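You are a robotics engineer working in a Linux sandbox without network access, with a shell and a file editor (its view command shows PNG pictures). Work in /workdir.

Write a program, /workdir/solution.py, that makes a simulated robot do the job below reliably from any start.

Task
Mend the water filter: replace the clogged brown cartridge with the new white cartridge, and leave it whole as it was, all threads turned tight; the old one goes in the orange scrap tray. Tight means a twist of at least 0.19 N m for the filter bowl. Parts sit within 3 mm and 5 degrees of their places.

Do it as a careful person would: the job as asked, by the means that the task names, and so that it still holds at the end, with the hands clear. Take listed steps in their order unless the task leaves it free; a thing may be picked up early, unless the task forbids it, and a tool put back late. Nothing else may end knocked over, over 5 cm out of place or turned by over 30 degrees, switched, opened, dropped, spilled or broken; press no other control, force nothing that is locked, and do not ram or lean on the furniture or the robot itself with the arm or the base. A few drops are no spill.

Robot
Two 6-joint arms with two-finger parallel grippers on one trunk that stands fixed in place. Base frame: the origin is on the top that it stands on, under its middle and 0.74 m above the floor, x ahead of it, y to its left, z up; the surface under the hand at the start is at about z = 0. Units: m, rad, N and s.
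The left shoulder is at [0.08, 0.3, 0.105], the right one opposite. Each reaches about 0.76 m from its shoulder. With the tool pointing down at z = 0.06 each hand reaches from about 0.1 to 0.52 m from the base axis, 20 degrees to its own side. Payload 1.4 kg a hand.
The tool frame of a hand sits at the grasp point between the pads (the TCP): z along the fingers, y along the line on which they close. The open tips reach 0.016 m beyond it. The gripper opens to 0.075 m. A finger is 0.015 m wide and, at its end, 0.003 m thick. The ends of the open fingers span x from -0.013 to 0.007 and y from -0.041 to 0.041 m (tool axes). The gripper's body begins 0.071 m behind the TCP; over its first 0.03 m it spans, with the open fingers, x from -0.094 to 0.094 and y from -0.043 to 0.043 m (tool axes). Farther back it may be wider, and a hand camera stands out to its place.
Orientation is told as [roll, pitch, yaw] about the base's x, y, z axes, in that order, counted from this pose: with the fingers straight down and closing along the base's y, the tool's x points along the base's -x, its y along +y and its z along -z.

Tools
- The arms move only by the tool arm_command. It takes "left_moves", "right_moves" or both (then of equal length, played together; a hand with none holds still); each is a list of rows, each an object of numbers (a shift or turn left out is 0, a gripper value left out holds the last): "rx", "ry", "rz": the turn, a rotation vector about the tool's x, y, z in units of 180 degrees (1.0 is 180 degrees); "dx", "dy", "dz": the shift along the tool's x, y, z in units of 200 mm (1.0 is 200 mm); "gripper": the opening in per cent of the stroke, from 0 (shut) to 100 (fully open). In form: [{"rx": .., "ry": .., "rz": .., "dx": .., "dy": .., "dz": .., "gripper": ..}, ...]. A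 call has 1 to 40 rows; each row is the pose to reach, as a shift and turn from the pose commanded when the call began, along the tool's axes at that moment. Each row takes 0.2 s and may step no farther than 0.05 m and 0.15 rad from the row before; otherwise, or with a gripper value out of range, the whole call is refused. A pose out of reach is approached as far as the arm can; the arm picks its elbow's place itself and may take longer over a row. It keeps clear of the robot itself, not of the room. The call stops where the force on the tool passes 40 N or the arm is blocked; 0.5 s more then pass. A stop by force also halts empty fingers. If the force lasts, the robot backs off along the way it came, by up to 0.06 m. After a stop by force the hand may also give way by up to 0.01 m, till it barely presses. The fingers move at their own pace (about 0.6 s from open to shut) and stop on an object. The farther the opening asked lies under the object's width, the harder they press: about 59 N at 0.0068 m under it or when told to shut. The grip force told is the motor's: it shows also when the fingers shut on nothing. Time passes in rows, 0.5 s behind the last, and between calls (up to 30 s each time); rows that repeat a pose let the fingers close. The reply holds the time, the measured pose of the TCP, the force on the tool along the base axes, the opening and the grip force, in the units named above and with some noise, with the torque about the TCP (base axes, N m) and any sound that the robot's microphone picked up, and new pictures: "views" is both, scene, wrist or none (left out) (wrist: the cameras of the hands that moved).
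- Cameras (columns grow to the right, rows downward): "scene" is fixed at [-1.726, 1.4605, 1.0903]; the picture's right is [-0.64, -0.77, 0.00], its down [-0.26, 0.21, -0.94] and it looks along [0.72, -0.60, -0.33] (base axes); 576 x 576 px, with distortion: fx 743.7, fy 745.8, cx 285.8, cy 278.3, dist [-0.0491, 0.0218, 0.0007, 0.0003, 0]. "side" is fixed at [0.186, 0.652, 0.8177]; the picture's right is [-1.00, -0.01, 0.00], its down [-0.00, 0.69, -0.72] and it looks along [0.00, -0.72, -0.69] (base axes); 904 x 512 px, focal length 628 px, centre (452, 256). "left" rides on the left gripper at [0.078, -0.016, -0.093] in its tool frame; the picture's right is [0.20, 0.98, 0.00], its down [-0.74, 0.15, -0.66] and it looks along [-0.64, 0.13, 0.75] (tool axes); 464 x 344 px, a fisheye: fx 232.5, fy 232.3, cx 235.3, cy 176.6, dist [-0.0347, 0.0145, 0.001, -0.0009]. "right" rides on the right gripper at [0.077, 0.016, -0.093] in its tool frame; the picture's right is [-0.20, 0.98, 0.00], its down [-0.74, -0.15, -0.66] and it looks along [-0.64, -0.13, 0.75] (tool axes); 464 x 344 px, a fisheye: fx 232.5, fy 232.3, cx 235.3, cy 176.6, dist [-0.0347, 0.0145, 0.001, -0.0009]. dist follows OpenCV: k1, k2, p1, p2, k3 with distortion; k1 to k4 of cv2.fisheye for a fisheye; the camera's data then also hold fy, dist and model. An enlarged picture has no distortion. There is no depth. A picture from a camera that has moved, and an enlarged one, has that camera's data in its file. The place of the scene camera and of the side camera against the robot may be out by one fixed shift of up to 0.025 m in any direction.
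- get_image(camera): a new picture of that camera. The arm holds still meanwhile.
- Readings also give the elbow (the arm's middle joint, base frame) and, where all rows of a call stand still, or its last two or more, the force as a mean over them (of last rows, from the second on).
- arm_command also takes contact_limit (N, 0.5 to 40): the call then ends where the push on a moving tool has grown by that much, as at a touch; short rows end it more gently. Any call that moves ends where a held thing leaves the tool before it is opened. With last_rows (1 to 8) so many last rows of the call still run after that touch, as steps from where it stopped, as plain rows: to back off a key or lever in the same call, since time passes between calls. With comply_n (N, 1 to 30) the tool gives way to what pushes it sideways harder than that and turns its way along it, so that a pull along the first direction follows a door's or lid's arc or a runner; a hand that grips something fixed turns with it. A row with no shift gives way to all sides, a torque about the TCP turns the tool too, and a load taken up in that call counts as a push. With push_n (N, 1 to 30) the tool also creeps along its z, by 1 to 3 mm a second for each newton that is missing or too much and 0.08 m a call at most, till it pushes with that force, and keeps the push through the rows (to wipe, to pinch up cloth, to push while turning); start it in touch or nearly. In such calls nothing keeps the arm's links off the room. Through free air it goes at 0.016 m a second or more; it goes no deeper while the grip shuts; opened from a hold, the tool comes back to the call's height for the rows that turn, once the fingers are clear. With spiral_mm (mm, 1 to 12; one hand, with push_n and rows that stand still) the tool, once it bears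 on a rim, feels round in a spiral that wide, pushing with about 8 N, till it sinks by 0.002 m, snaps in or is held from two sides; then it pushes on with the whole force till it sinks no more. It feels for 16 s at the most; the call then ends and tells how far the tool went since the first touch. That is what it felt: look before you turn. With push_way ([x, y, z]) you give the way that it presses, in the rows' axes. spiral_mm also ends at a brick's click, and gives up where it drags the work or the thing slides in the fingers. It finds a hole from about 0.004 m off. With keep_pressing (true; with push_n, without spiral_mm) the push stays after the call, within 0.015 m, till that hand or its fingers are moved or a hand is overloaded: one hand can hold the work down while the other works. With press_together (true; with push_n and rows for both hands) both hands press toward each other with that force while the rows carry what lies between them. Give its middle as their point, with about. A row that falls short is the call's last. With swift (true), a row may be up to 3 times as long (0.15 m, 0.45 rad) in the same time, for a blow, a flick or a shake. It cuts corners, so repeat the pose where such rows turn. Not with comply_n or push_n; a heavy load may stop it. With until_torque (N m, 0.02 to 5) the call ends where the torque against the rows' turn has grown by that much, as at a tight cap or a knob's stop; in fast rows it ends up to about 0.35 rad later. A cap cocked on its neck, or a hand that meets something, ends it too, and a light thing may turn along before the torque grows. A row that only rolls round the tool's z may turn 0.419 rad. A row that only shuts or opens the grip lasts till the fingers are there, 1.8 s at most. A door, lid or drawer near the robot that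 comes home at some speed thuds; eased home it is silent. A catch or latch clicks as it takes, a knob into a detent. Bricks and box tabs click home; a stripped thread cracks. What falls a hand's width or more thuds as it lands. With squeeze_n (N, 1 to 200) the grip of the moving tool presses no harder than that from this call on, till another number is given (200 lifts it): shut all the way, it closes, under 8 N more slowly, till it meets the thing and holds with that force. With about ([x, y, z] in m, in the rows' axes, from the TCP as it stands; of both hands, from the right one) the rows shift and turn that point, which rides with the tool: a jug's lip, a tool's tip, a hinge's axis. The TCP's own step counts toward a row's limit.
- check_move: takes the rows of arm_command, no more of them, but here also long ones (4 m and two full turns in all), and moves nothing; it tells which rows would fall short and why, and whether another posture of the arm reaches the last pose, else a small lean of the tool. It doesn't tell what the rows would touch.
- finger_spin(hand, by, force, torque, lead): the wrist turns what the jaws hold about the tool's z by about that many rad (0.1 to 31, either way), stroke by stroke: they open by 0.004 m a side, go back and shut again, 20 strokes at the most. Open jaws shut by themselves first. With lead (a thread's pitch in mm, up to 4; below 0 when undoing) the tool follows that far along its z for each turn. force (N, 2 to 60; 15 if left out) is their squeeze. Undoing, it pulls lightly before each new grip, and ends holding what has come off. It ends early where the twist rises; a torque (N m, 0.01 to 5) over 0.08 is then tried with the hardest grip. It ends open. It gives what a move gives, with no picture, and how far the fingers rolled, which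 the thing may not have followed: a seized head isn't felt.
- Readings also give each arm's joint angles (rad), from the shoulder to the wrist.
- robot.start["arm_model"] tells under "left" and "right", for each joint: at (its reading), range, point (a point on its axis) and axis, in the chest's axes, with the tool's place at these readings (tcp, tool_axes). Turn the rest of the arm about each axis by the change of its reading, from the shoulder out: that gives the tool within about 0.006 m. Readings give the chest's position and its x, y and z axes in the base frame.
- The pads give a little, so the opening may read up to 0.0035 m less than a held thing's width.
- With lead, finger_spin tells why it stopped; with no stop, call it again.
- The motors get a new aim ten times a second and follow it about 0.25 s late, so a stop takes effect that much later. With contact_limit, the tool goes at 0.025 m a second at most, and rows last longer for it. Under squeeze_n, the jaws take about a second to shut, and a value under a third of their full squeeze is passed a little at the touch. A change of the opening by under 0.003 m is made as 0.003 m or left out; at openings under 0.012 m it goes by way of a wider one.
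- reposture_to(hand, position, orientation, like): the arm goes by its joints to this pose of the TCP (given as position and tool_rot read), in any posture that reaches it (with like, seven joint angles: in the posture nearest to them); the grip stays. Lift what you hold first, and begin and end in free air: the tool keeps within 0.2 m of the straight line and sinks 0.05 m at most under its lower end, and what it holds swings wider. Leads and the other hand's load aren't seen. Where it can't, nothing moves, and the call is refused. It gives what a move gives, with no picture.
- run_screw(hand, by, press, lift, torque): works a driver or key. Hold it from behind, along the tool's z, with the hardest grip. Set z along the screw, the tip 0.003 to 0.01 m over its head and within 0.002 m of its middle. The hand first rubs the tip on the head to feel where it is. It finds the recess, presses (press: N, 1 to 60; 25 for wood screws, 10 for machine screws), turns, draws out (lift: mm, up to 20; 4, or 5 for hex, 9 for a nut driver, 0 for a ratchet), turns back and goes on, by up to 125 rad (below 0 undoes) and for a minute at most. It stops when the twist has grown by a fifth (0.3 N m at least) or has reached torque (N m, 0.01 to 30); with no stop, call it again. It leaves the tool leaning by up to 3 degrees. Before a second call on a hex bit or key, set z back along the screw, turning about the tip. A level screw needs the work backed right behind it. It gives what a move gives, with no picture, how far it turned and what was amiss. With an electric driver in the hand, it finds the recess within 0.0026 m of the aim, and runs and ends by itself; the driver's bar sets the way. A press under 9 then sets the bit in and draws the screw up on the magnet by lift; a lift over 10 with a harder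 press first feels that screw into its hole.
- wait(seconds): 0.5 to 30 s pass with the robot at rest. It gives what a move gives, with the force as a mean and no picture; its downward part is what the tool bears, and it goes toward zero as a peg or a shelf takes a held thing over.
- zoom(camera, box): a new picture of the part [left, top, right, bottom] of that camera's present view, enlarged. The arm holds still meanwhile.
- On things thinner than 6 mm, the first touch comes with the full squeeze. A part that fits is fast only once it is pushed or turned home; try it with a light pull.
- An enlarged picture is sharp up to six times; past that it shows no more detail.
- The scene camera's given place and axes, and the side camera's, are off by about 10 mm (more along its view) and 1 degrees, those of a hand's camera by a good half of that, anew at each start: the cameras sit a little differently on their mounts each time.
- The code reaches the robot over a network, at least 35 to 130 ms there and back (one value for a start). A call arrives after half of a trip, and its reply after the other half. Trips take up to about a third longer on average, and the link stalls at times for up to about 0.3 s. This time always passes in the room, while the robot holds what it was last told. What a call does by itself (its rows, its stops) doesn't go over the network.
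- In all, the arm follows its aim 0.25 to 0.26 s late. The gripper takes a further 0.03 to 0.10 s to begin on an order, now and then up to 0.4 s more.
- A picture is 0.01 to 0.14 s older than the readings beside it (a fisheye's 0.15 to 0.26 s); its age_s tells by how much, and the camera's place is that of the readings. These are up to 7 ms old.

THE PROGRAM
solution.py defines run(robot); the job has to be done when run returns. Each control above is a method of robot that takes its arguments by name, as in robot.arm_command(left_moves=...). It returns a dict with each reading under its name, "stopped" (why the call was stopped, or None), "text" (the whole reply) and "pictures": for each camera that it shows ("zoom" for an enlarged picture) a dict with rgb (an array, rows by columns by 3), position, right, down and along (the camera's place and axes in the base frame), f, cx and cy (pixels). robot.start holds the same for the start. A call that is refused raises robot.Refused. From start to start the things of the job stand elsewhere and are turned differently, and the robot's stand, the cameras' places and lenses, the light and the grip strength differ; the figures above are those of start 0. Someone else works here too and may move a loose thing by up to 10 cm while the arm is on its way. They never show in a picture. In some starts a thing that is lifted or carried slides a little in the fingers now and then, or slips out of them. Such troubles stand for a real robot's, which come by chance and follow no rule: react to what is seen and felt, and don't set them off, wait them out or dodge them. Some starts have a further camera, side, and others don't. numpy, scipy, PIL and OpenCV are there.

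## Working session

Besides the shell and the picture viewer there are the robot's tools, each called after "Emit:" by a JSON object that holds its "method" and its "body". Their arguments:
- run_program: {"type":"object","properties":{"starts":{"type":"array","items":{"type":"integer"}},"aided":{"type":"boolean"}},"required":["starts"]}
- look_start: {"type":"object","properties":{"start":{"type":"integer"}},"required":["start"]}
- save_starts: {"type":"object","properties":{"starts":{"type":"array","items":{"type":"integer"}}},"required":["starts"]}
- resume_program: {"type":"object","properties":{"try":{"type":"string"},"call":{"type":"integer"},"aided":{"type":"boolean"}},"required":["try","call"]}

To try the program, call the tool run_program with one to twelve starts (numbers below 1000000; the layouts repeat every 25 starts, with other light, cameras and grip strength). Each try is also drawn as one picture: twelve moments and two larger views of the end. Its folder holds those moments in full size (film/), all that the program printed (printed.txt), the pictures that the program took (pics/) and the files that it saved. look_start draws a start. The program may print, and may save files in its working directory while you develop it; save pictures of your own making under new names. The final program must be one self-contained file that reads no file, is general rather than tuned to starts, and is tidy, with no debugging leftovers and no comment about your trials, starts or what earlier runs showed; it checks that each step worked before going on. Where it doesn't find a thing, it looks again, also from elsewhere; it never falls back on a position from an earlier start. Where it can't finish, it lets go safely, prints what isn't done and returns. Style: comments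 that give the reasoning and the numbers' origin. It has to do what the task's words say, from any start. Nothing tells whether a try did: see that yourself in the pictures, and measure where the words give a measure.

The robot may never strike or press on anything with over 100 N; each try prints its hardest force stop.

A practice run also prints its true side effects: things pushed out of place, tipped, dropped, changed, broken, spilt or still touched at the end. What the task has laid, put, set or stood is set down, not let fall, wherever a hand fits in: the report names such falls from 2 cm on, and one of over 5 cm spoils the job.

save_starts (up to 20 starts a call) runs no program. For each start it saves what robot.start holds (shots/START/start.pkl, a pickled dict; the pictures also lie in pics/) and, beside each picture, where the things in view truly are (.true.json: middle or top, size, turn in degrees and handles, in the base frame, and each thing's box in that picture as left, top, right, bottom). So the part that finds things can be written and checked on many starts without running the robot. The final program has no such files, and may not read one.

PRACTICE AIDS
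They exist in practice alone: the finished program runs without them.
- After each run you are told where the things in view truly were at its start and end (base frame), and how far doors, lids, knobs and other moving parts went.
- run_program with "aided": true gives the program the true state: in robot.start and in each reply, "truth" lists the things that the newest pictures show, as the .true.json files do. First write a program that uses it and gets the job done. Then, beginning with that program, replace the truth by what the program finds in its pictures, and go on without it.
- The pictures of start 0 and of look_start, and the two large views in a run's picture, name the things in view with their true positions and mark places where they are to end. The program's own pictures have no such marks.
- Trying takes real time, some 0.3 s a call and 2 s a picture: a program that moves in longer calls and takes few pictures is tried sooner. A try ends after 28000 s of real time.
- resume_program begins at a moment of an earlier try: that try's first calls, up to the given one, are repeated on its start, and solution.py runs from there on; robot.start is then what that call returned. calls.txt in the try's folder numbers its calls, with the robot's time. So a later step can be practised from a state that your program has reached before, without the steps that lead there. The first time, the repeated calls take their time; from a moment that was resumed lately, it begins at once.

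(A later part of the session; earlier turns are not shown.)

```bash
cd /workdir; ls; wc -l src/p*.py; cat src/p7.py
```

```text
b.sh
d.sh
dev
pics
resume.txt
runs
shots
solution.py
src
src_030
src_031
src_035
src_036
src_041
src_043
src_050
start0
summ.py
  170 src/p1.py
  312 src/p2.py
  227 src/p3.py
  152 src/p4.py
  111 src/p5.py
  100 src/p6.py
  293 src/p7.py
  427 src/p8.py
   13 src/probe.py
 1805 total


# ----------------------------------------------------------------- the job

class Moved(Trouble):
    """A thing isn't where the plan had it, so the plan is made anew."""


SQUEEZE = 30  # N, for carrying and for the knob, round which the fingers then slip before 1.1 N m
# Over the thread's last 30 degrees the twist rises to about 0.33 N m, then the bowl meets its seat.
# 0.19 N m is asked, and the arm's friction adds up to 0.15 to the reading.
TIGHT = 0.42

MAX_STEPS = 80  # the job takes 17 to 21 if all goes well
MAX_FAILURES, MAX_REPLANS = 5, 8  # in a row

# Where each hand looks from: (turn of the arm toward the middle, roll of the hand, reach).
FIRST_LOOKS = [(0, 100), (55, 100), (55, -100), (0, -100), (-55, -100), (-55, 100)]
FURTHER_LOOKS = [(-28, 70, 0.32), (28, 70, 0.32), (80, 40), (80, -100), (28, -70, 0.32), (-28, -70, 0.32), (-70, 0)]


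class Job:
    """Keeps track of where every part is, and picks each step from that. So a failed step can be taken up again."""

    def __init__(self, robot):
        self.robot, self.room = robot, fixtures()
        self.arms = [Arm(robot, side, self.room) for side in ("left", "right")]
        self.arms[0].other, self.arms[1].other = self.arms[::-1]
        self.filter, self.tray, self.leaflet = Pile(CLOGGED), Tray(), Leaflet()
        self.piles = [self.filter, Pile([WHITE])]  # all that stands; a held pile is with its arm
        self.filter.loose, self.screwed = 0.0, True
        self.places = None  # where the table is bare
        self.room_to_press = 1.8 * ENOUGH  # with less, the white cartridge is moved into the open first
        self.astray, self.vanished = set(), []  # things that have to be looked for, and parts that weren't found
        self.replans = self.failures = 0  # how often the present step has been planned anew, and has failed
        self.drift = np.zeros(3)  # how far the readings stray from the true arc in a stroke on the knob

    # ------------------------------------------------------------ seeing

    def place(self, thing, pose):
        thing.pose = pose
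        self.room[thing] = thing.body()
        self.astray.discard(thing)

    def forget(self, pile):
        self.piles.remove(pile)
        self.astray.discard(pile)
        del self.room[pile]

    def mislay(self, pile, over):
        """Notes that a pile has fallen from about that point."""
        self.piles.append(pile)
        self.place(pile, (over * [1, 1, 0], LEVEL))
        self.astray.add(pile)

    def pile_of(self, part):
        return next((pile for pile in self.piles if part in pile.parts), None)

    def look(self, arm, at=None):
        picture = self.robot.get_image(camera=arm.side)["pictures"][arm.side]
        if arm.camera is arm.given_camera:
            measure_mount(arm, picture)
        view = View(arm, picture)
        arm.pose = view.tool
        view.screens = [(pile.shape(), pile.pose) for pile in self.piles if at and pile not in {at} | self.astray]
        return view

    def survey(self):
        """Lifts both hands over everything, measures the cameras' mounts and finds the things."""
        for arm in self.arms:
            measure_mount(arm, self.robot.start["pictures"][arm.side])
        if play({arm: rise(arm) for arm in self.arms}):
            raise Trouble("a hand was stopped as it rose")
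        feet = np.array([arm.foot[:2] for arm in self.arms])
        # Until the table is known, anything may stand on it that is as tall as the leaflet.
        self.room["unseen"] = lambda X: np.maximum(X[..., 2] - 0.27,
                                                   0.2 - norm(X[..., None, :2] - feet, axis=-1).min(-1))
        views, missing = [], [self.leaflet, self.tray, *self.piles]
        for looks in (FIRST_LOOKS, FURTHER_LOOKS):
            for arm in self.arms:
                views += self.tour(arm, looks)
                learn_table(arm, [view for view in views if view.arm is arm])
            for thing in missing:
                thing.pose = place_in(views, thing)
            missing = [thing for thing in missing if not thing.pose]
            if not missing:
                break
        if missing or any(arm.camera is arm.given_camera for arm in self.arms):
            raise Trouble(f"the {missing[0].name} wasn't found" if missing else "a camera doesn't show its fingers")
        del self.room["unseen"]
        self.room["wall"] = wall_behind(self.filter.pose, self.leaflet.pose)
        self.places = bare_table(views)
        for thing in (self.leaflet, self.tray, *self.piles):
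            self.place(thing, thing.pose)

    def tour(self, arm, looks):
        for look in looks:
            try:
                arm.travel(arm.look_pose(*look))
            except Blocked:
                continue
            yield self.look(arm)
        self.rest(arm)

    def seek(self, thing):
        """Looks from high up, with each hand that is free to roll, for a thing that has been moved or has fallen."""
        cells = norm(GRID - thing.pose[0], axis=-1) < 0.4
        for known in (self.tray, *self.piles):
            if known not in self.astray:
                cells &= known.body()(GRID + 0.01 * UP) > 0.018
        for looks, arm in itertools.product((FIRST_LOOKS, FURTHER_LOOKS), self.arms):
            if arm.held and arm.held.parts != [LOWER_MESH]:
                continue
            if not arm.other.held:
                self.rest(arm.other)
            views = list(self.tour(arm, looks))
            if thing.parts == UPPER_PARTS and place_in(views, Pile(UPPER_PARTS[:2]), cells):  # the fall parted them
                self.mislay(Pile(thing.parts[2:]), thing.pose[0])
                del thing.parts[2:]
            pose = place_in(views, thing, cells)
            if pose:
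                return self.place(thing, pose)
        if thing.parts != [BROWN]:
            raise Trouble(f"the {thing.name} is nowhere to be seen")
        # Its colour hides it in the tray. Wherever it is, the filter can be mended without it.
        self.forget(thing)
        self.vanished += thing.parts

    def find(self, arm, thing, leeway=0.025):
        """The first close look at a thing: its pose as this arm's readings have it here.

        The plan holds if the thing is within the leeway. That grows with each new plan,
        since the two arms may disagree for good, by up to 0.05.
        """
        view = self.look(arm, thing)
        if arm.held:
            self.measure_load(view)
        sight = first_sight(view, thing)
        if sight.match < thing.least_match:
            found = search(view, thing, norm(GRID - thing.pose[0], axis=-1) < 0.16)
            if not found and thing is self.filter:  # it is bolted down, so it takes another view
                raise Trouble("the filter can't be made out")
            if not found:
                self.astray.add(thing)
                raise Moved(f"the {thing.name} isn't in sight")
            sight = found[0][1]
        planned = thing.pose[0]
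        self.place(thing, levelled(view, sight.pose))
        if norm(thing.pose[0] - planned) > leeway + 0.01 * self.replans:
            raise Moved(f"the {thing.name} stands {norm(thing.pose[0] - planned):.3f} m from where it was seen")
        return sight.pose

    def follow(self, view, thing, seen):
        """A thing's pose after a short move, in which the readings drift by a few mm."""
        for scale in (1, 3):
            sight = view.fit(thing.shape(), seen, scale * likely(0.003, 0.012), thing.pivot)
            if sight.match > thing.least_match - 0.07:
                return sight.pose
        raise Moved(f"the {thing.name} was lost from sight")

    def measure_load(self, view, needed=True):
        """Updates how the load sits in the hand, as it may slide. The pads keep it in the middle and square."""
        held = view.arm.held
        pinch = (PINCH - held.pose[0]) @ held.pose[1]

        def fit(parts, slid, spread, swivel):
            up = held.level(parts[0]) - slid
            return view.fit(Pile(parts).shape(), compose(view.tool, raised(held.pose, up)),
                            likely([spread, 0.0007, spread], [0.015, swivel, 0.015], view.tool[1]), pinch - up * UP)

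        near, wider = fit(held.parts, 0, 0.0015, 0.02), fit(held.parts, 0, 0.006, 0.12)
        guesses = [(wider if wider.match > near.match + 0.06 else near, held.parts, 0)]
        if guesses[0][0].match < 0.6:  # a true fit mostly gives more, a false one under 0.45
            for slid in np.arange(0.012, held.top - pinch[2], 0.011):
                guesses.append((fit(held.parts, slid, 0.006, 0.2), held.parts, slid))
                if held.parts == UPPER_PARTS and slid > 0.02:  # the pads have left the mesh, so the resin may be gone
                    guesses.append((fit(UPPER_PARTS[2:], slid, 0.006, 0.2), UPPER_PARTS[2:], slid))
        sight, parts, _ = max(guesses, key=lambda guess: guess[0].match - 0.1 * (guess[2] > 0))
        if sight.match < 0.48:
            if needed:
                raise Trouble(f"the {held.name} can't be made out in the hand")
            return
        fallen = held.parts[:-len(parts)]
        held.parts, held.pose = list(parts), compose(inverse(view.tool), sight.pose)
        view.screens.append((held.screen(), sight.pose))
        if fallen:
            self.mislay(Pile(fallen), sight.pose[0])
            raise Moved(f"the {fallen[0].name} has slipped out")

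    # ---------------------------------------------------------- deciding

    def next_parts(self):
        """What to take next, or None when all is in place."""
        old, new, mesh = self.pile_of(BROWN), self.pile_of(WHITE), self.pile_of(LOWER_MESH)
        first = next((part for part in (BOWL, RESIN) if old and part in old.parts), None)
        if not first and mesh is not new:
            room = max(self.prospect(arm, [LOWER_MESH], PRESS) for arm in self.pressers())
            first = WHITE if room < self.room_to_press else None  # to where the mesh can be pressed on
        first = first or (BROWN if old else LOWER_MESH if mesh is not new else self.wanted())
        return first and self.pile_of(first).parts[self.pile_of(first).parts.index(first):]

    def wanted(self):
        return next((part for part in MENDED if part not in self.filter.parts), None)

    def pressers(self):
        """The arms that had best press the mesh on: they get at it, and the other can scrap what hangs on it."""
        pile = self.pile_of(LOWER_MESH)
        parts = [part for part in pile.parts if part in (BROWN, LOWER_MESH)]
        able = [arm for arm in self.arms
                if BROWN not in parts or self.prospect(arm.other, [BROWN], FROM_BELOW) > ENOUGH]
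        near = [arm for arm in able if access(arm, pile, pile.foot_of(parts[0]), parts, holds(parts)[0])[0] > ENOUGH]
        return near or able or self.arms

    def destination(self, parts):
        """Where parts belong just now; None means anywhere on the table."""
        if BROWN in parts:
            return self.tray if len(parts) == 1 else HANDS if len(parts) == 2 else None
        if parts == [LOWER_MESH]:
            return self.pile_of(WHITE)
        due = parts[0] is self.wanted() and parts != [WHITE] and BROWN not in self.filter.parts
        return self.filter if due else None

    def prospect(self, arm, parts, hold):
        """The clearance with which an arm with this hold can bring parts to where they belong."""
        target = self.destination(parts)
        if hold.tilt != STRAIGHT and (target is HANDS or parts == [LOWER_MESH]):
            return -1.0
        if target is HANDS:
            return min(self.prospect(arm.other, [BROWN], FROM_BELOW), self.prospect(arm, [LOWER_MESH], PRESS))
        return access(arm, target, seat_on(target, parts), parts, hold)[0] if target else AMPLE

    def free_place(self, arm, parts, hold):
        """A place on the table for parts, out of the way, from which they can go on. Returns it with a yaw."""
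        places = self.places * [1, 1, 0]
        bodies = [body for key, body in self.room.items() if key != "table"] + [hand.base for hand in self.arms]
        space = np.min([self.places[:, 2]] + [body(places + 0.005 * UP) for body in bodies], 0)
        # The hands come at each thing from their arms' side.
        lanes = [rod(hand.foot, thing.pose[0], 0)(places) for hand in self.arms for thing in (self.tray, *self.piles)]
        merit = 2 * space.clip(0, 0.08) + np.min(lanes, 0).clip(0, 0.15) - 0.1 * norm(places - [0.25, 0, 0], axis=1)
        merit += space.clip(0.08, 0.12)
        usable = (space > Pile(parts).reach + 0.022) & (norm(places - arm.foot, axis=1) < 0.6)
        if parts == [WHITE]:  # it stays there to have the mesh pressed on
            onward = [(hand, WHITE.height, [LOWER_MESH], PRESS) for hand in self.pressers()]
        else:
            onward = [(hand, 0, parts, way) for hand in self.arms for way in holds(parts)
                      if self.destination(parts) and self.prospect(hand, parts, way) > ENOUGH]
        best, choice = ENOUGH / 2, None
        for place in places[usable][np.argsort(-merit[usable])]:
            clear, yaw = access(arm, "place", place, parts, hold)
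            if onward and clear > best:
                clear = min(clear, max(access(hand, "place", place + z * UP, *how)[0] for hand, z, *how in onward))
            if clear > best:
                best, choice = clear, (place, yaw)
            if best > AMPLE - 0.005:
                break
        if not choice:
            raise Trouble(f"there is no free place for the {parts[0].name}")
        return choice

    def step(self):
        """Does the next thing. Returns True once the filter is whole and tight."""
        loaded = sorted((arm for arm in self.arms if arm.held), key=lambda arm: BROWN not in arm.held.parts)
        if loaded:
            return self.deliver(loaded[0])
        parts = self.next_parts()
        if not parts:
            self.tighten()
            return True
        return self.unscrew() if self.screwed else self.fetch(parts)

    def fetch(self, parts):
        """Takes parts with an arm that can also deliver them, or else with one that can bring them nearer."""
        pile, choices = self.pile_of(parts[0]), []
        for arm in self.arms:
            for rank, hold in enumerate(holds(parts)):
                clear, yaw = access(arm, pile, pile.foot_of(parts[0]), parts, hold)
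                if clear > -ENOUGH / 2:
                    both = min(clear, self.prospect(arm, parts, hold))
                    choices.append(((both > ENOUGH, (both if both > ENOUGH else clear) - 0.002 * rank), arm, hold, yaw))
        if not choices:
            raise Trouble(f"neither hand gets at the {parts[0].name}")
        self.take(pile, parts, *max(choices, key=lambda choice: choice[0])[1:])

    def deliver(self, arm):
        parts, hold = arm.held.parts, arm.hold
        target = self.destination(parts)
        regrip = (self.failures > 1 or arm.slide() > 0.015) and target is not self.tray
        if not target or regrip or self.prospect(arm, parts, hold) < ENOUGH / 2:
            return self.set_aside(arm)
        if target is HANDS:
            return self.pull_apart(arm)
        yaw = access(arm, target, seat_on(target, parts), parts, hold)[1]
        return self.scrap(arm, yaw) if target is self.tray else self.stack(arm, target, yaw)
```

```bash
cd /workdir; cat src/p8.py
```

```text
    # ---------------------------------------------------------- handling

    def rest(self, arm):
        if len(arm.line(arm.rest, 0.005)) > 1:
            arm.travel(arm.rest)

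    def steer(self, arm, thing, seen, goal, tolerance):
        """Moves the hand until a picture shows it at goal(seen). Returns the thing's pose as last seen."""
        def miss():
            point, (p, R) = arm.held.pose[0] if arm.held else PINCH, goal(seen)
            off = (p - arm.pose[0] + (R - arm.pose[1]) @ point) @ seen[1]
            return np.hypot(norm(off * [1, 1, 0.3 if arm.held else 1]), 0.02 * norm(rotvec(R @ arm.pose[1].T)))

        for attempt in range(8):
            if miss() < tolerance:
                break
            # Where the play in the joints makes the hand overshoot, whole steps would hunt round the goal.
            arm.glide(goal(seen) if attempt < 3 else between(arm.pose, goal(seen), 3)[1])
            seen = self.sight(arm, thing, seen)
        if miss() > tolerance + (0.0015 if arm.held and BOWL not in arm.held.parts else 0.003):
            raise Trouble(f"the {arm.side} hand stays {miss():.4f} m off its place at the {thing.name}")
        return seen

    def sight(self, arm, thing, seen):
        view = self.look(arm, thing)
        if arm.held:
            self.measure_load(view)
        return self.follow(view, thing, seen)

    def close_in(self, arm, pile, seen, slot, back):
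        """From that far back, brings the open fingers round a pile until it is at slot in tool axes."""
        R = arm.aim[1]
        for left in [back] + [stage for stage in (0.05, 0.02, 0) if stage < back - 0.02]:
            seen = self.steer(arm, pile, seen, lambda at: backed(mated(slot, at, R), left), 0.0015 + 0.05 * left)
            arm.way_out = backed(arm.aim, back - left)
        return seen

    def approach(self, arm, pile, level, hold, yaw, back):
        """Sets the open hand for a hold on the parts from that level up. Returns the pile's pose as seen."""
        self.rest(arm.other)
        arm.grip(FULL_OPENING)
        goal = shifted(grasp(hold, yaw), pile.pose[0] + level * UP)
        arm.travel(backed(goal, back))
        seen = self.find(arm, pile, np.clip(arm.clearance(*goal, pile, FULL_OPENING), ENOUGH, 0.025))
        return self.close_in(arm, pile, seen, raised(inverse(grasp(hold, 0)), -level), back)

    def clasp(self, arm, width, squeeze):
        """The pads give by up to 0.0035, and the knob is 0.003 wider across its corners."""
        arm.grip(0, squeeze)
        if not -0.005 < arm.gap - width < 0.004:
            raise Trouble(f"the {arm.side} fingers shut to {arm.gap:.4f} m where {width:.4f} m was due")

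    def withdraw(self, arm, opening=FULL_OPENING):
        """Takes the strain off the wrist, so that it doesn't spring, then opens and draws back."""
        arm.play([arm.pose])
        arm.grip(opening)
        arm.held = None
        arm.back_out()

    def take(self, pile, parts, arm, hold, yaw):
        """Grips parts, lifts them clear of their pile, and sees what has come up."""
        level, back, lift = pile.level(parts[0]), stand_off(parts, hold), lift_of(parts, pile)
        seen = self.approach(arm, pile, level, hold, yaw, back)
        self.clasp(arm, 2 * Pile(parts).reach, SQUEEZE)
        seen = self.sight(arm, pile, seen)
        start, whole = arm.pose, compose(inverse(arm.pose), seen)
        heights = np.linspace(0, lift, int(lift / 0.028) + 1)[1:]  # the bowl has only 0.003 to spare round the stack
        arm.nudge(shifted(start, heights[0] * seen[1][:, 2]), 0.004)
        risen = arm.pose[0][2] - start[0][2]
        slipped = arm.misses(Pile(parts))
        load = parts if slipped else None
        if not slipped and risen > 0.7 * heights[0]:
            load = self.parting(self.look(arm, pile), pile, parts, seen, whole)
        if not load:
            self.lower(arm, risen)
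            self.screwed = pile is self.filter and parts[0] is BOWL
            raise Trouble(f"the {parts[0].name} didn't come up")
        lifted = pile.level(load[0])
        arm.held, arm.way_out = Pile(load, raised(whole, lifted)), shifted(start, lift * seen[1][:, 2])
        arm.hold, arm.stance = Hold(hold.height + level - lifted, hold.tilt), yawed(-yaw) @ seen[1]
        del pile.parts[-len(load):]
        if pile.parts:
            self.place(pile, pile.pose)
        else:
            self.forget(pile)
        if slipped:
            raise Trouble(f"the {parts[0].name} slipped out")
        for height in heights[:-1]:
            seen = self.centre(arm, pile, seen, lifted + height, start[1], 0.002)
        if len(heights) > 1:
            arm.glide(shifted(arm.pose, heights[0] * seen[1][:, 2]))
        arm.way_out = None

    def parting(self, view, pile, parts, seen, whole):
        """What came up and sits well in the hand: the parts meant, a mesh without its cartridge, or None.

        A cartridge's edges are faint in the shade of its mesh, so one that has stayed behind has to show clearly.
        """
        def fit(some, pose, spread):
            return view.fit(Pile(some).shape(), pose, spread, Pile(some).pivot) if some else Sight(pose, 0, 0)

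        screens, choices = view.screens, [(evidence(fit(pile.parts, seen, likely(0.002, 0.015))), None)]
        for load, doubt in [(parts, 0)] + [([LOWER_MESH], 0.045)] * (parts[1:] == [LOWER_MESH]):
            view.screens = screens
            came = fit(load, compose(view.tool, raised(whole, pile.level(load[0]))), likely(0.002, 0.015))
            view.screens = screens + [(Pile(load).screen(), came.pose)]
            stayed = fit(pile.parts[:-len(load)], seen, likely(0.005, 0.08))
            choices.append((evidence(came, stayed) - doubt, load if came.match > 0.55 else None))
        return max(choices, key=lambda choice: choice[0])[1]

    def centre(self, arm, pile, seen, height, R, tolerance):
        """Brings the load's underside onto a pile's axis at that height."""
        return self.steer(arm, pile, seen, lambda at: mated(arm.held.pose, raised(at, height), R), tolerance)

    def hover(self, arm, place, yaw):
        """Carries the load until its underside is at place."""
        self.rest(arm.other)
        arm.travel(mated(arm.underside(), (place, yawed(yaw) @ arm.stance), leaning(yaw, arm.hold.tilt)))

    def lower(self, arm, depth):
        """Goes down until the load stands, and returns how far that was.

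        Then the reading no longer follows, or the force rises. In free air the lag changes by under 0.005.
        """
        heights, forces, lag = [arm.pose[0][2]], [arm.force[2]], arm.pose[0] - arm.aim[0]
        while heights[0] - heights[-1] < depth and norm(arm.pose[0] - arm.aim[0] - lag) < 0.007:
            stopped = arm.play([shifted(arm.aim, -0.0025 * UP)])
            heights.append(arm.pose[0][2])
            forces.append(arm.force[2])
            if stopped:
                raise Trouble(f"the {arm.side} hand was stopped on its way down: {stopped}")
            if len(heights) > 3 and (heights[-4] - heights[-1] < 0.0025 or forces[-1] > np.median(forces[:-1]) + 7):
                break
        return heights[0] - heights[-1]

    def set_aside(self, arm):
        """Stands the load on the table. That works by feel, so also with a load that has slid out of sight."""
        pile = arm.held
        place, yaw = self.free_place(arm, pile.parts, arm.hold)
        self.hover(arm, place + 0.045 * UP, yaw)
        self.measure_load(self.look(arm), needed=False)
        above = mated(arm.underside(), (place + 0.045 * UP, yawed(yaw) @ arm.stance), arm.aim[1])
        arm.glide(shifted(above, -0.01 * UP))
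        depth = self.lower(arm, 0.06)
        self.measure_load(self.look(arm), needed=False)
        foot = compose(arm.pose, arm.underside())[0]
        # The readings are up to 0.025 out, or more if place after place seems too high.
        if depth >= 0.06 or foot[2] > 0.025 + 0.01 * self.failures:
            self.places = self.places[norm((self.places - place)[:, :2], axis=1) > 0.07]
            arm.glide(above)
            raise Trouble(f"the place meant for the {pile.name} isn't bare table")
        self.piles.append(pile)
        self.room_to_press *= 0.5 if pile.parts == [WHITE] else 1  # it won't get much better than this
        self.place(pile, (foot * [1, 1, 0], LEVEL))
        arm.way_out = backed(arm.pose, stand_off(pile.parts, arm.hold))
        self.withdraw(arm)
        self.find(arm, pile)

    def scrap(self, arm, yaw):
        self.hover(arm, self.tray.pose[0] + 0.055 * UP, yaw)
        seen, arm.way_out = self.find(arm, self.tray), arm.aim
        for height in (0.055, self.tray.floor + 0.022):  # one that has fallen over has its spigot on the underside
            arm.glide(mated(arm.underside(), raised(seen, height), arm.aim[1]))
            seen = self.sight(arm, self.tray, seen)
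        if not 0.005 < self.lower(arm, 0.035) < 0.035:
            raise Trouble("the tray's floor isn't where it was seen")
        arm.way_out = backed(arm.pose, 0.06)
        self.withdraw(arm, 0.066)  # the tray is only 0.11 wide

    def stack(self, arm, target, yaw):
        """Puts the load on a pile: centres it over the spigot by sight, lowers it and sees that it is home."""
        parts = arm.held.parts
        level, lift = Pile(target.parts + parts).level(parts[0]), lift_of(parts, target)
        # A hand that tilts far has its camera near the bowl's rim, and sees the stack only from further back.
        back = np.interp(arm.hold.tilt, [30 * DEG, 45 * DEG], [0, 0.07]) * heading(yaw) * (BOWL in parts)
        self.hover(arm, target.pose[0] + (level + lift) * UP - back, yaw)
        R, seen = arm.aim[1], self.find(arm, target)
        seen, arm.way_out = self.centre(arm, target, seen, level + lift, R, 0.003), arm.aim
        # A step down can overshoot by a fifth of its length, so the last before the spigot is short.
        for height in np.linspace(lift, 0.021, int(lift / 0.027) + 1)[1:]:
            seen = self.centre(arm, target, seen, level + height, R, 0.002)
        seen = self.centre(arm, target, seen, level + 0.012, R, 0.001)
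        for allowance in np.linspace(0.002, SPIGOT / 2, 4):  # the height is measured to about 0.001
            seen, offset = self.seat(arm, target, seen, level, R)
            if offset[2] < allowance and (parts == [LOWER_MESH] or norm(offset[:2]) < 0.003):
                break
            arm.glide(shifted(arm.pose, (0.012 - offset[2]) * seen[1][:, 2]))
            seen = self.centre(arm, target, self.sight(arm, target, seen), level + 0.012, R, 0.0006)
        else:
            raise Trouble(f"the {parts[0].name} doesn't go home on the {target.name}")
        target.parts += parts
        self.place(target, target.pose)
        arm.way_out = backed(arm.pose, stand_off(parts, arm.hold))
        self.withdraw(arm)
        self.find(arm, target)

    def seat(self, arm, target, seen, level, R):
        """Goes down until the load rests. Returns the pile as last seen, and how far the load is off its seat."""
        for _ in range(3):
            arm.nudge(mated(arm.held.pose, raised(seen, level - 0.0015), R), 0.002)
            if arm.held.parts == [LOWER_MESH]:  # it hides its cartridge, so the depth has to tell
                self.press(arm, -seen[1][:, 2])
            else:
                seen = self.sight(arm, target, seen)
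            offset = compose(inverse(raised(seen, level)), compose(arm.pose, arm.held.pose))[0]
            if not 0.001 < offset[2] < SPIGOT / 2:  # it is home, or stands on the spigot
                break
        return seen, offset

    def press(self, arm, way):
        """A push fit takes up to 25 N. The reading may be 5 N out, and a step adds up to 5 N."""
        arm.grip(0, 200)
        for _ in range(25):
            if arm.play([shifted(arm.aim, 0.0015 * way)]) or -arm.force @ way > 30:
                arm.play([arm.pose])
                return
        raise Trouble("the mesh meets nothing to press on")

    def pull_apart(self, arm):
        """The other hand takes the brown cartridge from below, and the two pull it off the mesh."""
        other, (middle, yaw) = arm.other, meeting(arm)
        self.rest(other)
        lying = middle + 0.015 * heading(yaw), leaning(yaw, -90 * DEG)  # with its underside toward the other arm
        arm.travel(mated(arm.held.pose, lying, leaning(yaw, 90 * DEG + STRAIGHT)))
        self.measure_load(self.look(arm))
        pair = Pile(arm.held.parts, compose(arm.pose, arm.held.pose))
        slot = compose(inverse(grasp(FROM_BELOW, 0)), UPSIDE_DOWN)
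        other.grip(FULL_OPENING)
        other.travel(backed(mated(slot, pair.pose, leaning(yaw + np.pi, 90 * DEG + STRAIGHT)), 0.075))
        other.way_out = other.aim
        seen = self.close_in(other, pair, self.offered(arm, pair), slot, 0.075)
        self.clasp(other, 2 * BROWN.radius, 200)
        arm.grip(0, 200)
        slot = compose(inverse(other.pose), self.sight(other, pair, seen))
        ways = {arm: arm.pose[1] @ arm.held.pose[1][:, 2], other: -other.pose[1] @ slot[1][:, 2]}
        starts, pulls = {hand: hand.pose for hand in ways}, np.linspace(0.002, 0.03, 15)
        play({hand: [shifted(hand.aim, way * pull) for pull in pulls] for hand, way in ways.items()})
        play({hand: [hand.pose] for hand in ways})  # with the strain off, the readings tell how far the parts are apart
        parted = sum((hand.pose[0] - starts[hand][0]) @ way for hand, way in ways.items())
        if parted < 2 * SPIGOT or other.misses(pair):
            raise Trouble("the brown cartridge didn't come away in the other hand")
        other.held, other.hold, other.stance, other.way_out = Pile([BROWN], slot), FROM_BELOW, LEVEL, None
        arm.shed(BROWN)
        for hand in ways:
            hand.grip(0, SQUEEZE)
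        play({hand: hand.line(shifted(hand.aim, 0.03 * way)) for hand, way in ways.items()})
        for hand in ways:
            self.measure_load(self.look(hand))

    def offered(self, arm, pair):
        """The pose of cartridge and mesh as the other hand sees them. Only that one sees if the cartridge has gone."""
        view, mesh = self.look(arm.other), Pile([LOWER_MESH], raised(pair.pose, BROWN.height))
        both, bare = (view.fit_widely(it.shape(), it.pose, likely(0.012, 0.06), it.pivot) for it in (pair, mesh))
        if both.match > 0.56:  # a true fit gives over 0.65, one on a bare mesh up to 0.45
            return both.pose
        if bare.match < 0.6:
            raise Trouble("the brown cartridge can't be made out from the other hand")
        arm.shed(BROWN)
        self.mislay(Pile([BROWN]), pair.pose[0])
        raise Moved("the brown cartridge has fallen off the mesh")

    # --------------------------------------------------------- the thread

    def strokes(self, way):
        """Works the knob like a ratchet, counter-clockwise (way 1) or clockwise (-1).

        Each time that the knob is freshly gripped, yields the arm, the filter as seen and the angle to turn by.
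        """
        arm, hold, yaw, angle = ratchet(self.arms, self.filter)
        seen = self.approach(arm, self.filter, self.filter.level(BOWL), hold, yaw + angle * (way < 0), 0.06)
        R, self.drift = arm.aim[1], np.zeros(3)
        while True:
            self.clasp(arm, KNOB, SQUEEZE)
            start, loose = arm.aim, self.filter.loose
            yield arm, seen, way * angle
            arm.play([arm.pose])
            arm.grip(KNOB + 0.02)
            axis = seen[1][:, 2]
            start = shifted(start, (self.filter.loose - loose) * axis)
            back = arc(arm.aim, seen, rotvec(start[1] @ arm.aim[1].T) @ axis, 0.12)
            # The way back is 0.004 higher, or the open tips would drag the cap along.
            arm.play([shifted(pose, 0.004 * axis) for pose in bent(back, start[0] - back[-1][0])] + [start])
            arm.way_out = backed(start, 0.06)
            slot = raised(inverse(grasp(hold, 0)), -self.filter.level(BOWL))
            seen = self.sight(arm, self.filter, seen)
            seen = self.steer(arm, self.filter, seen, lambda at: mated(slot, at, R), 0.003)

    def turn(self, arm, seen, angle, step, **options):
        """One stroke, along the thread. Returns whether it was stopped, and how far it went.

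        Where the knob pulls the hand off its arc, the next stroke allows for that: a strained thread binds.
        """
        R, strain, axis = arm.pose[1], arm.pose[0] - arm.aim[0], seen[1][:, 2]
        poses = bent(arc(arm.aim, seen, angle, step), PITCH * angle / (2 * np.pi) * axis + self.drift)
        stopped = arm.play(poses[1:], **options)
        if not stopped:
            self.drift = (self.drift + 0.7 * (arm.pose[0] - arm.aim[0] - strain)).clip(-0.008, 0.008)
        turned = rotvec(arm.pose[1] @ R.T) @ axis
        self.filter.loose = np.clip(self.filter.loose + PITCH * turned / (2 * np.pi), 0, THREAD)
        arm.way_out = backed(arm.pose, 0.06)
        return stopped, abs(turned)

    def lifts(self, arm, seen):
        """A light pull: a bowl in its thread rises by under 0.003, a free one by nearly all of it."""
        arm.play([arm.pose])
        start, axis = arm.pose, seen[1][:, 2]
        arm.play(arm.line(shifted(start, 0.007 * axis), 0.004))
        rise = (arm.pose[0] - start[0]) @ axis
        arm.nudge(shifted(start, -0.0015 * axis), 0.004)  # right back down, so that it doesn't drop when let go
        return rise > 0.0035

    def unscrew(self):
        total, free = 0.0, 0
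        for arm, seen, angle in self.strokes(1):
            total += self.turn(arm, seen, angle, 0.12)[1]
            free = free + 1 if self.filter.loose > 0.85 * THREAD and self.lifts(arm, seen) else 0
            if free == 2:
                break
            if total > 12 * np.pi:
                raise Trouble("the bowl doesn't come off its thread")
        self.screwed = False
        self.withdraw(arm)

    def twist(self, arm, seen):
        """Winds up the wrist in small steps. Returns the greatest twist that the bowl stands still against."""
        greatest = 0.0
        for _ in range(10):
            arm.play(arc(arm.aim, seen, -2 * DEG, 1)[-1:] * 3)
            greatest = max(greatest, (arm.torque + np.cross(arm.pose[0] - seen[0], arm.force)) @ seen[1][:, 2])
            if greatest > TIGHT:
                break
        return greatest

    def tighten(self):
        self.screwed, total = True, 0.0
        for arm, seen, angle in self.strokes(-1):
            arm.play([shifted(arm.aim, -0.002 * seen[1][:, 2])])  # a light push starts the thread
            stopped, turned = self.turn(arm, seen, angle, 0.06, until_torque=0.3)
            total += turned
            if stopped and turned < 20 * DEG and self.twist(arm, seen) > TIGHT:
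                break
            if total > 12 * np.pi:
                raise Trouble("the bowl doesn't come tight")
        self.withdraw(arm)
        if self.filter.loose > THREAD / 2:
            self.unscrew()
            raise Trouble("the bowl binds before the end of its thread")

    # ----------------------------------------------------------- mishaps

    def recover(self):
        """After a failed step: takes the hands out of their work, and notes what they have lost."""
        for arm in sorted(self.arms, key=lambda arm: bool(arm.held)):
            if arm.held and arm.misses(arm.held):
                self.lose(arm)
            elif arm.way_out and arm.held:
                arm.back_out()
            elif arm.way_out:
                self.withdraw(arm)

    def lose(self, arm):
        """The load has slipped out. It is astray, unless a picture shows it on the pile that it was just over."""
        lost, arm.held, foot = arm.held, None, compose(arm.pose, arm.held.pose)[0]
        under = [pile for pile in self.piles if norm((foot - seat_on(pile, lost.parts)) * [1, 1, 0.15]) < 0.04]
        self.mislay(lost, foot)
        arm.way_out = backed(arm.pose, 0.06 if under or arm.way_out else 0)
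        self.withdraw(arm)
        for pile in under[:1]:
            view, both = self.look(arm, pile), Pile(pile.parts + lost.parts, pile.pose)
            if evidence(first_sight(view, both)) > evidence(first_sight(view, pile)):
                self.forget(lost)
                pile.parts += lost.parts
                self.place(pile, pile.pose)

    def work(self):
        """Goes from step to step. A thing that has moved calls for a new plan; a failure also for a new way."""
        for _ in range(MAX_STEPS):
            try:
                self.recover()
                while self.astray:
                    self.seek(min(self.astray, key=lambda thing: thing.name))
                if self.step():
                    return
                self.failures = self.replans = 0
            except Moved as trouble:
                self.replans += 1
                if self.replans > MAX_REPLANS:
                    raise
                print(f"Planning anew: {trouble}.")
            except (Trouble, self.robot.Refused) as trouble:
                self.failures += 1
                if self.failures > MAX_FAILURES:
                    raise
                print(f"Trying again: {trouble}.")
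                for arm in self.arms:
                    arm.failed.append(arm.joints(arm.pose))
        raise Trouble("the job takes too many steps")

    def clear_hands(self):
        """Sets down whatever is still held, and takes the hands away."""
        for arm in self.arms * 3:
            try:
                self.recover()
                if arm.held:
                    self.set_aside(arm)
                self.rest(arm)
            except (Trouble, self.robot.Refused) as trouble:
                print(f"The {arm.side} hand isn't clear yet: {trouble}.")

    def undone(self):
        at_hand = [part for pile in self.piles + [arm.held for arm in self.arms if arm.held] for part in pile.parts]
        missing = [part.name for part in MENDED if part not in self.filter.parts]
        state = f"the filter lacks the {', '.join(missing)}" if missing else "the bowl isn't tight"
        return state + "; the brown cartridge isn't in the tray" * (BROWN in at_hand)


def run(robot):
    job = Job(robot)
    try:
        job.survey()
        job.work()
        brown = "slipped out and wasn't seen again, so it may not be in" if job.vanished else "is in"
        print(f"The filter is whole and tight. The brown cartridge {brown} the tray.")
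    except (Trouble, robot.Refused) as trouble:
        print(f"Not done, since {trouble}: {job.undone()}.")
    job.clear_hands()
```

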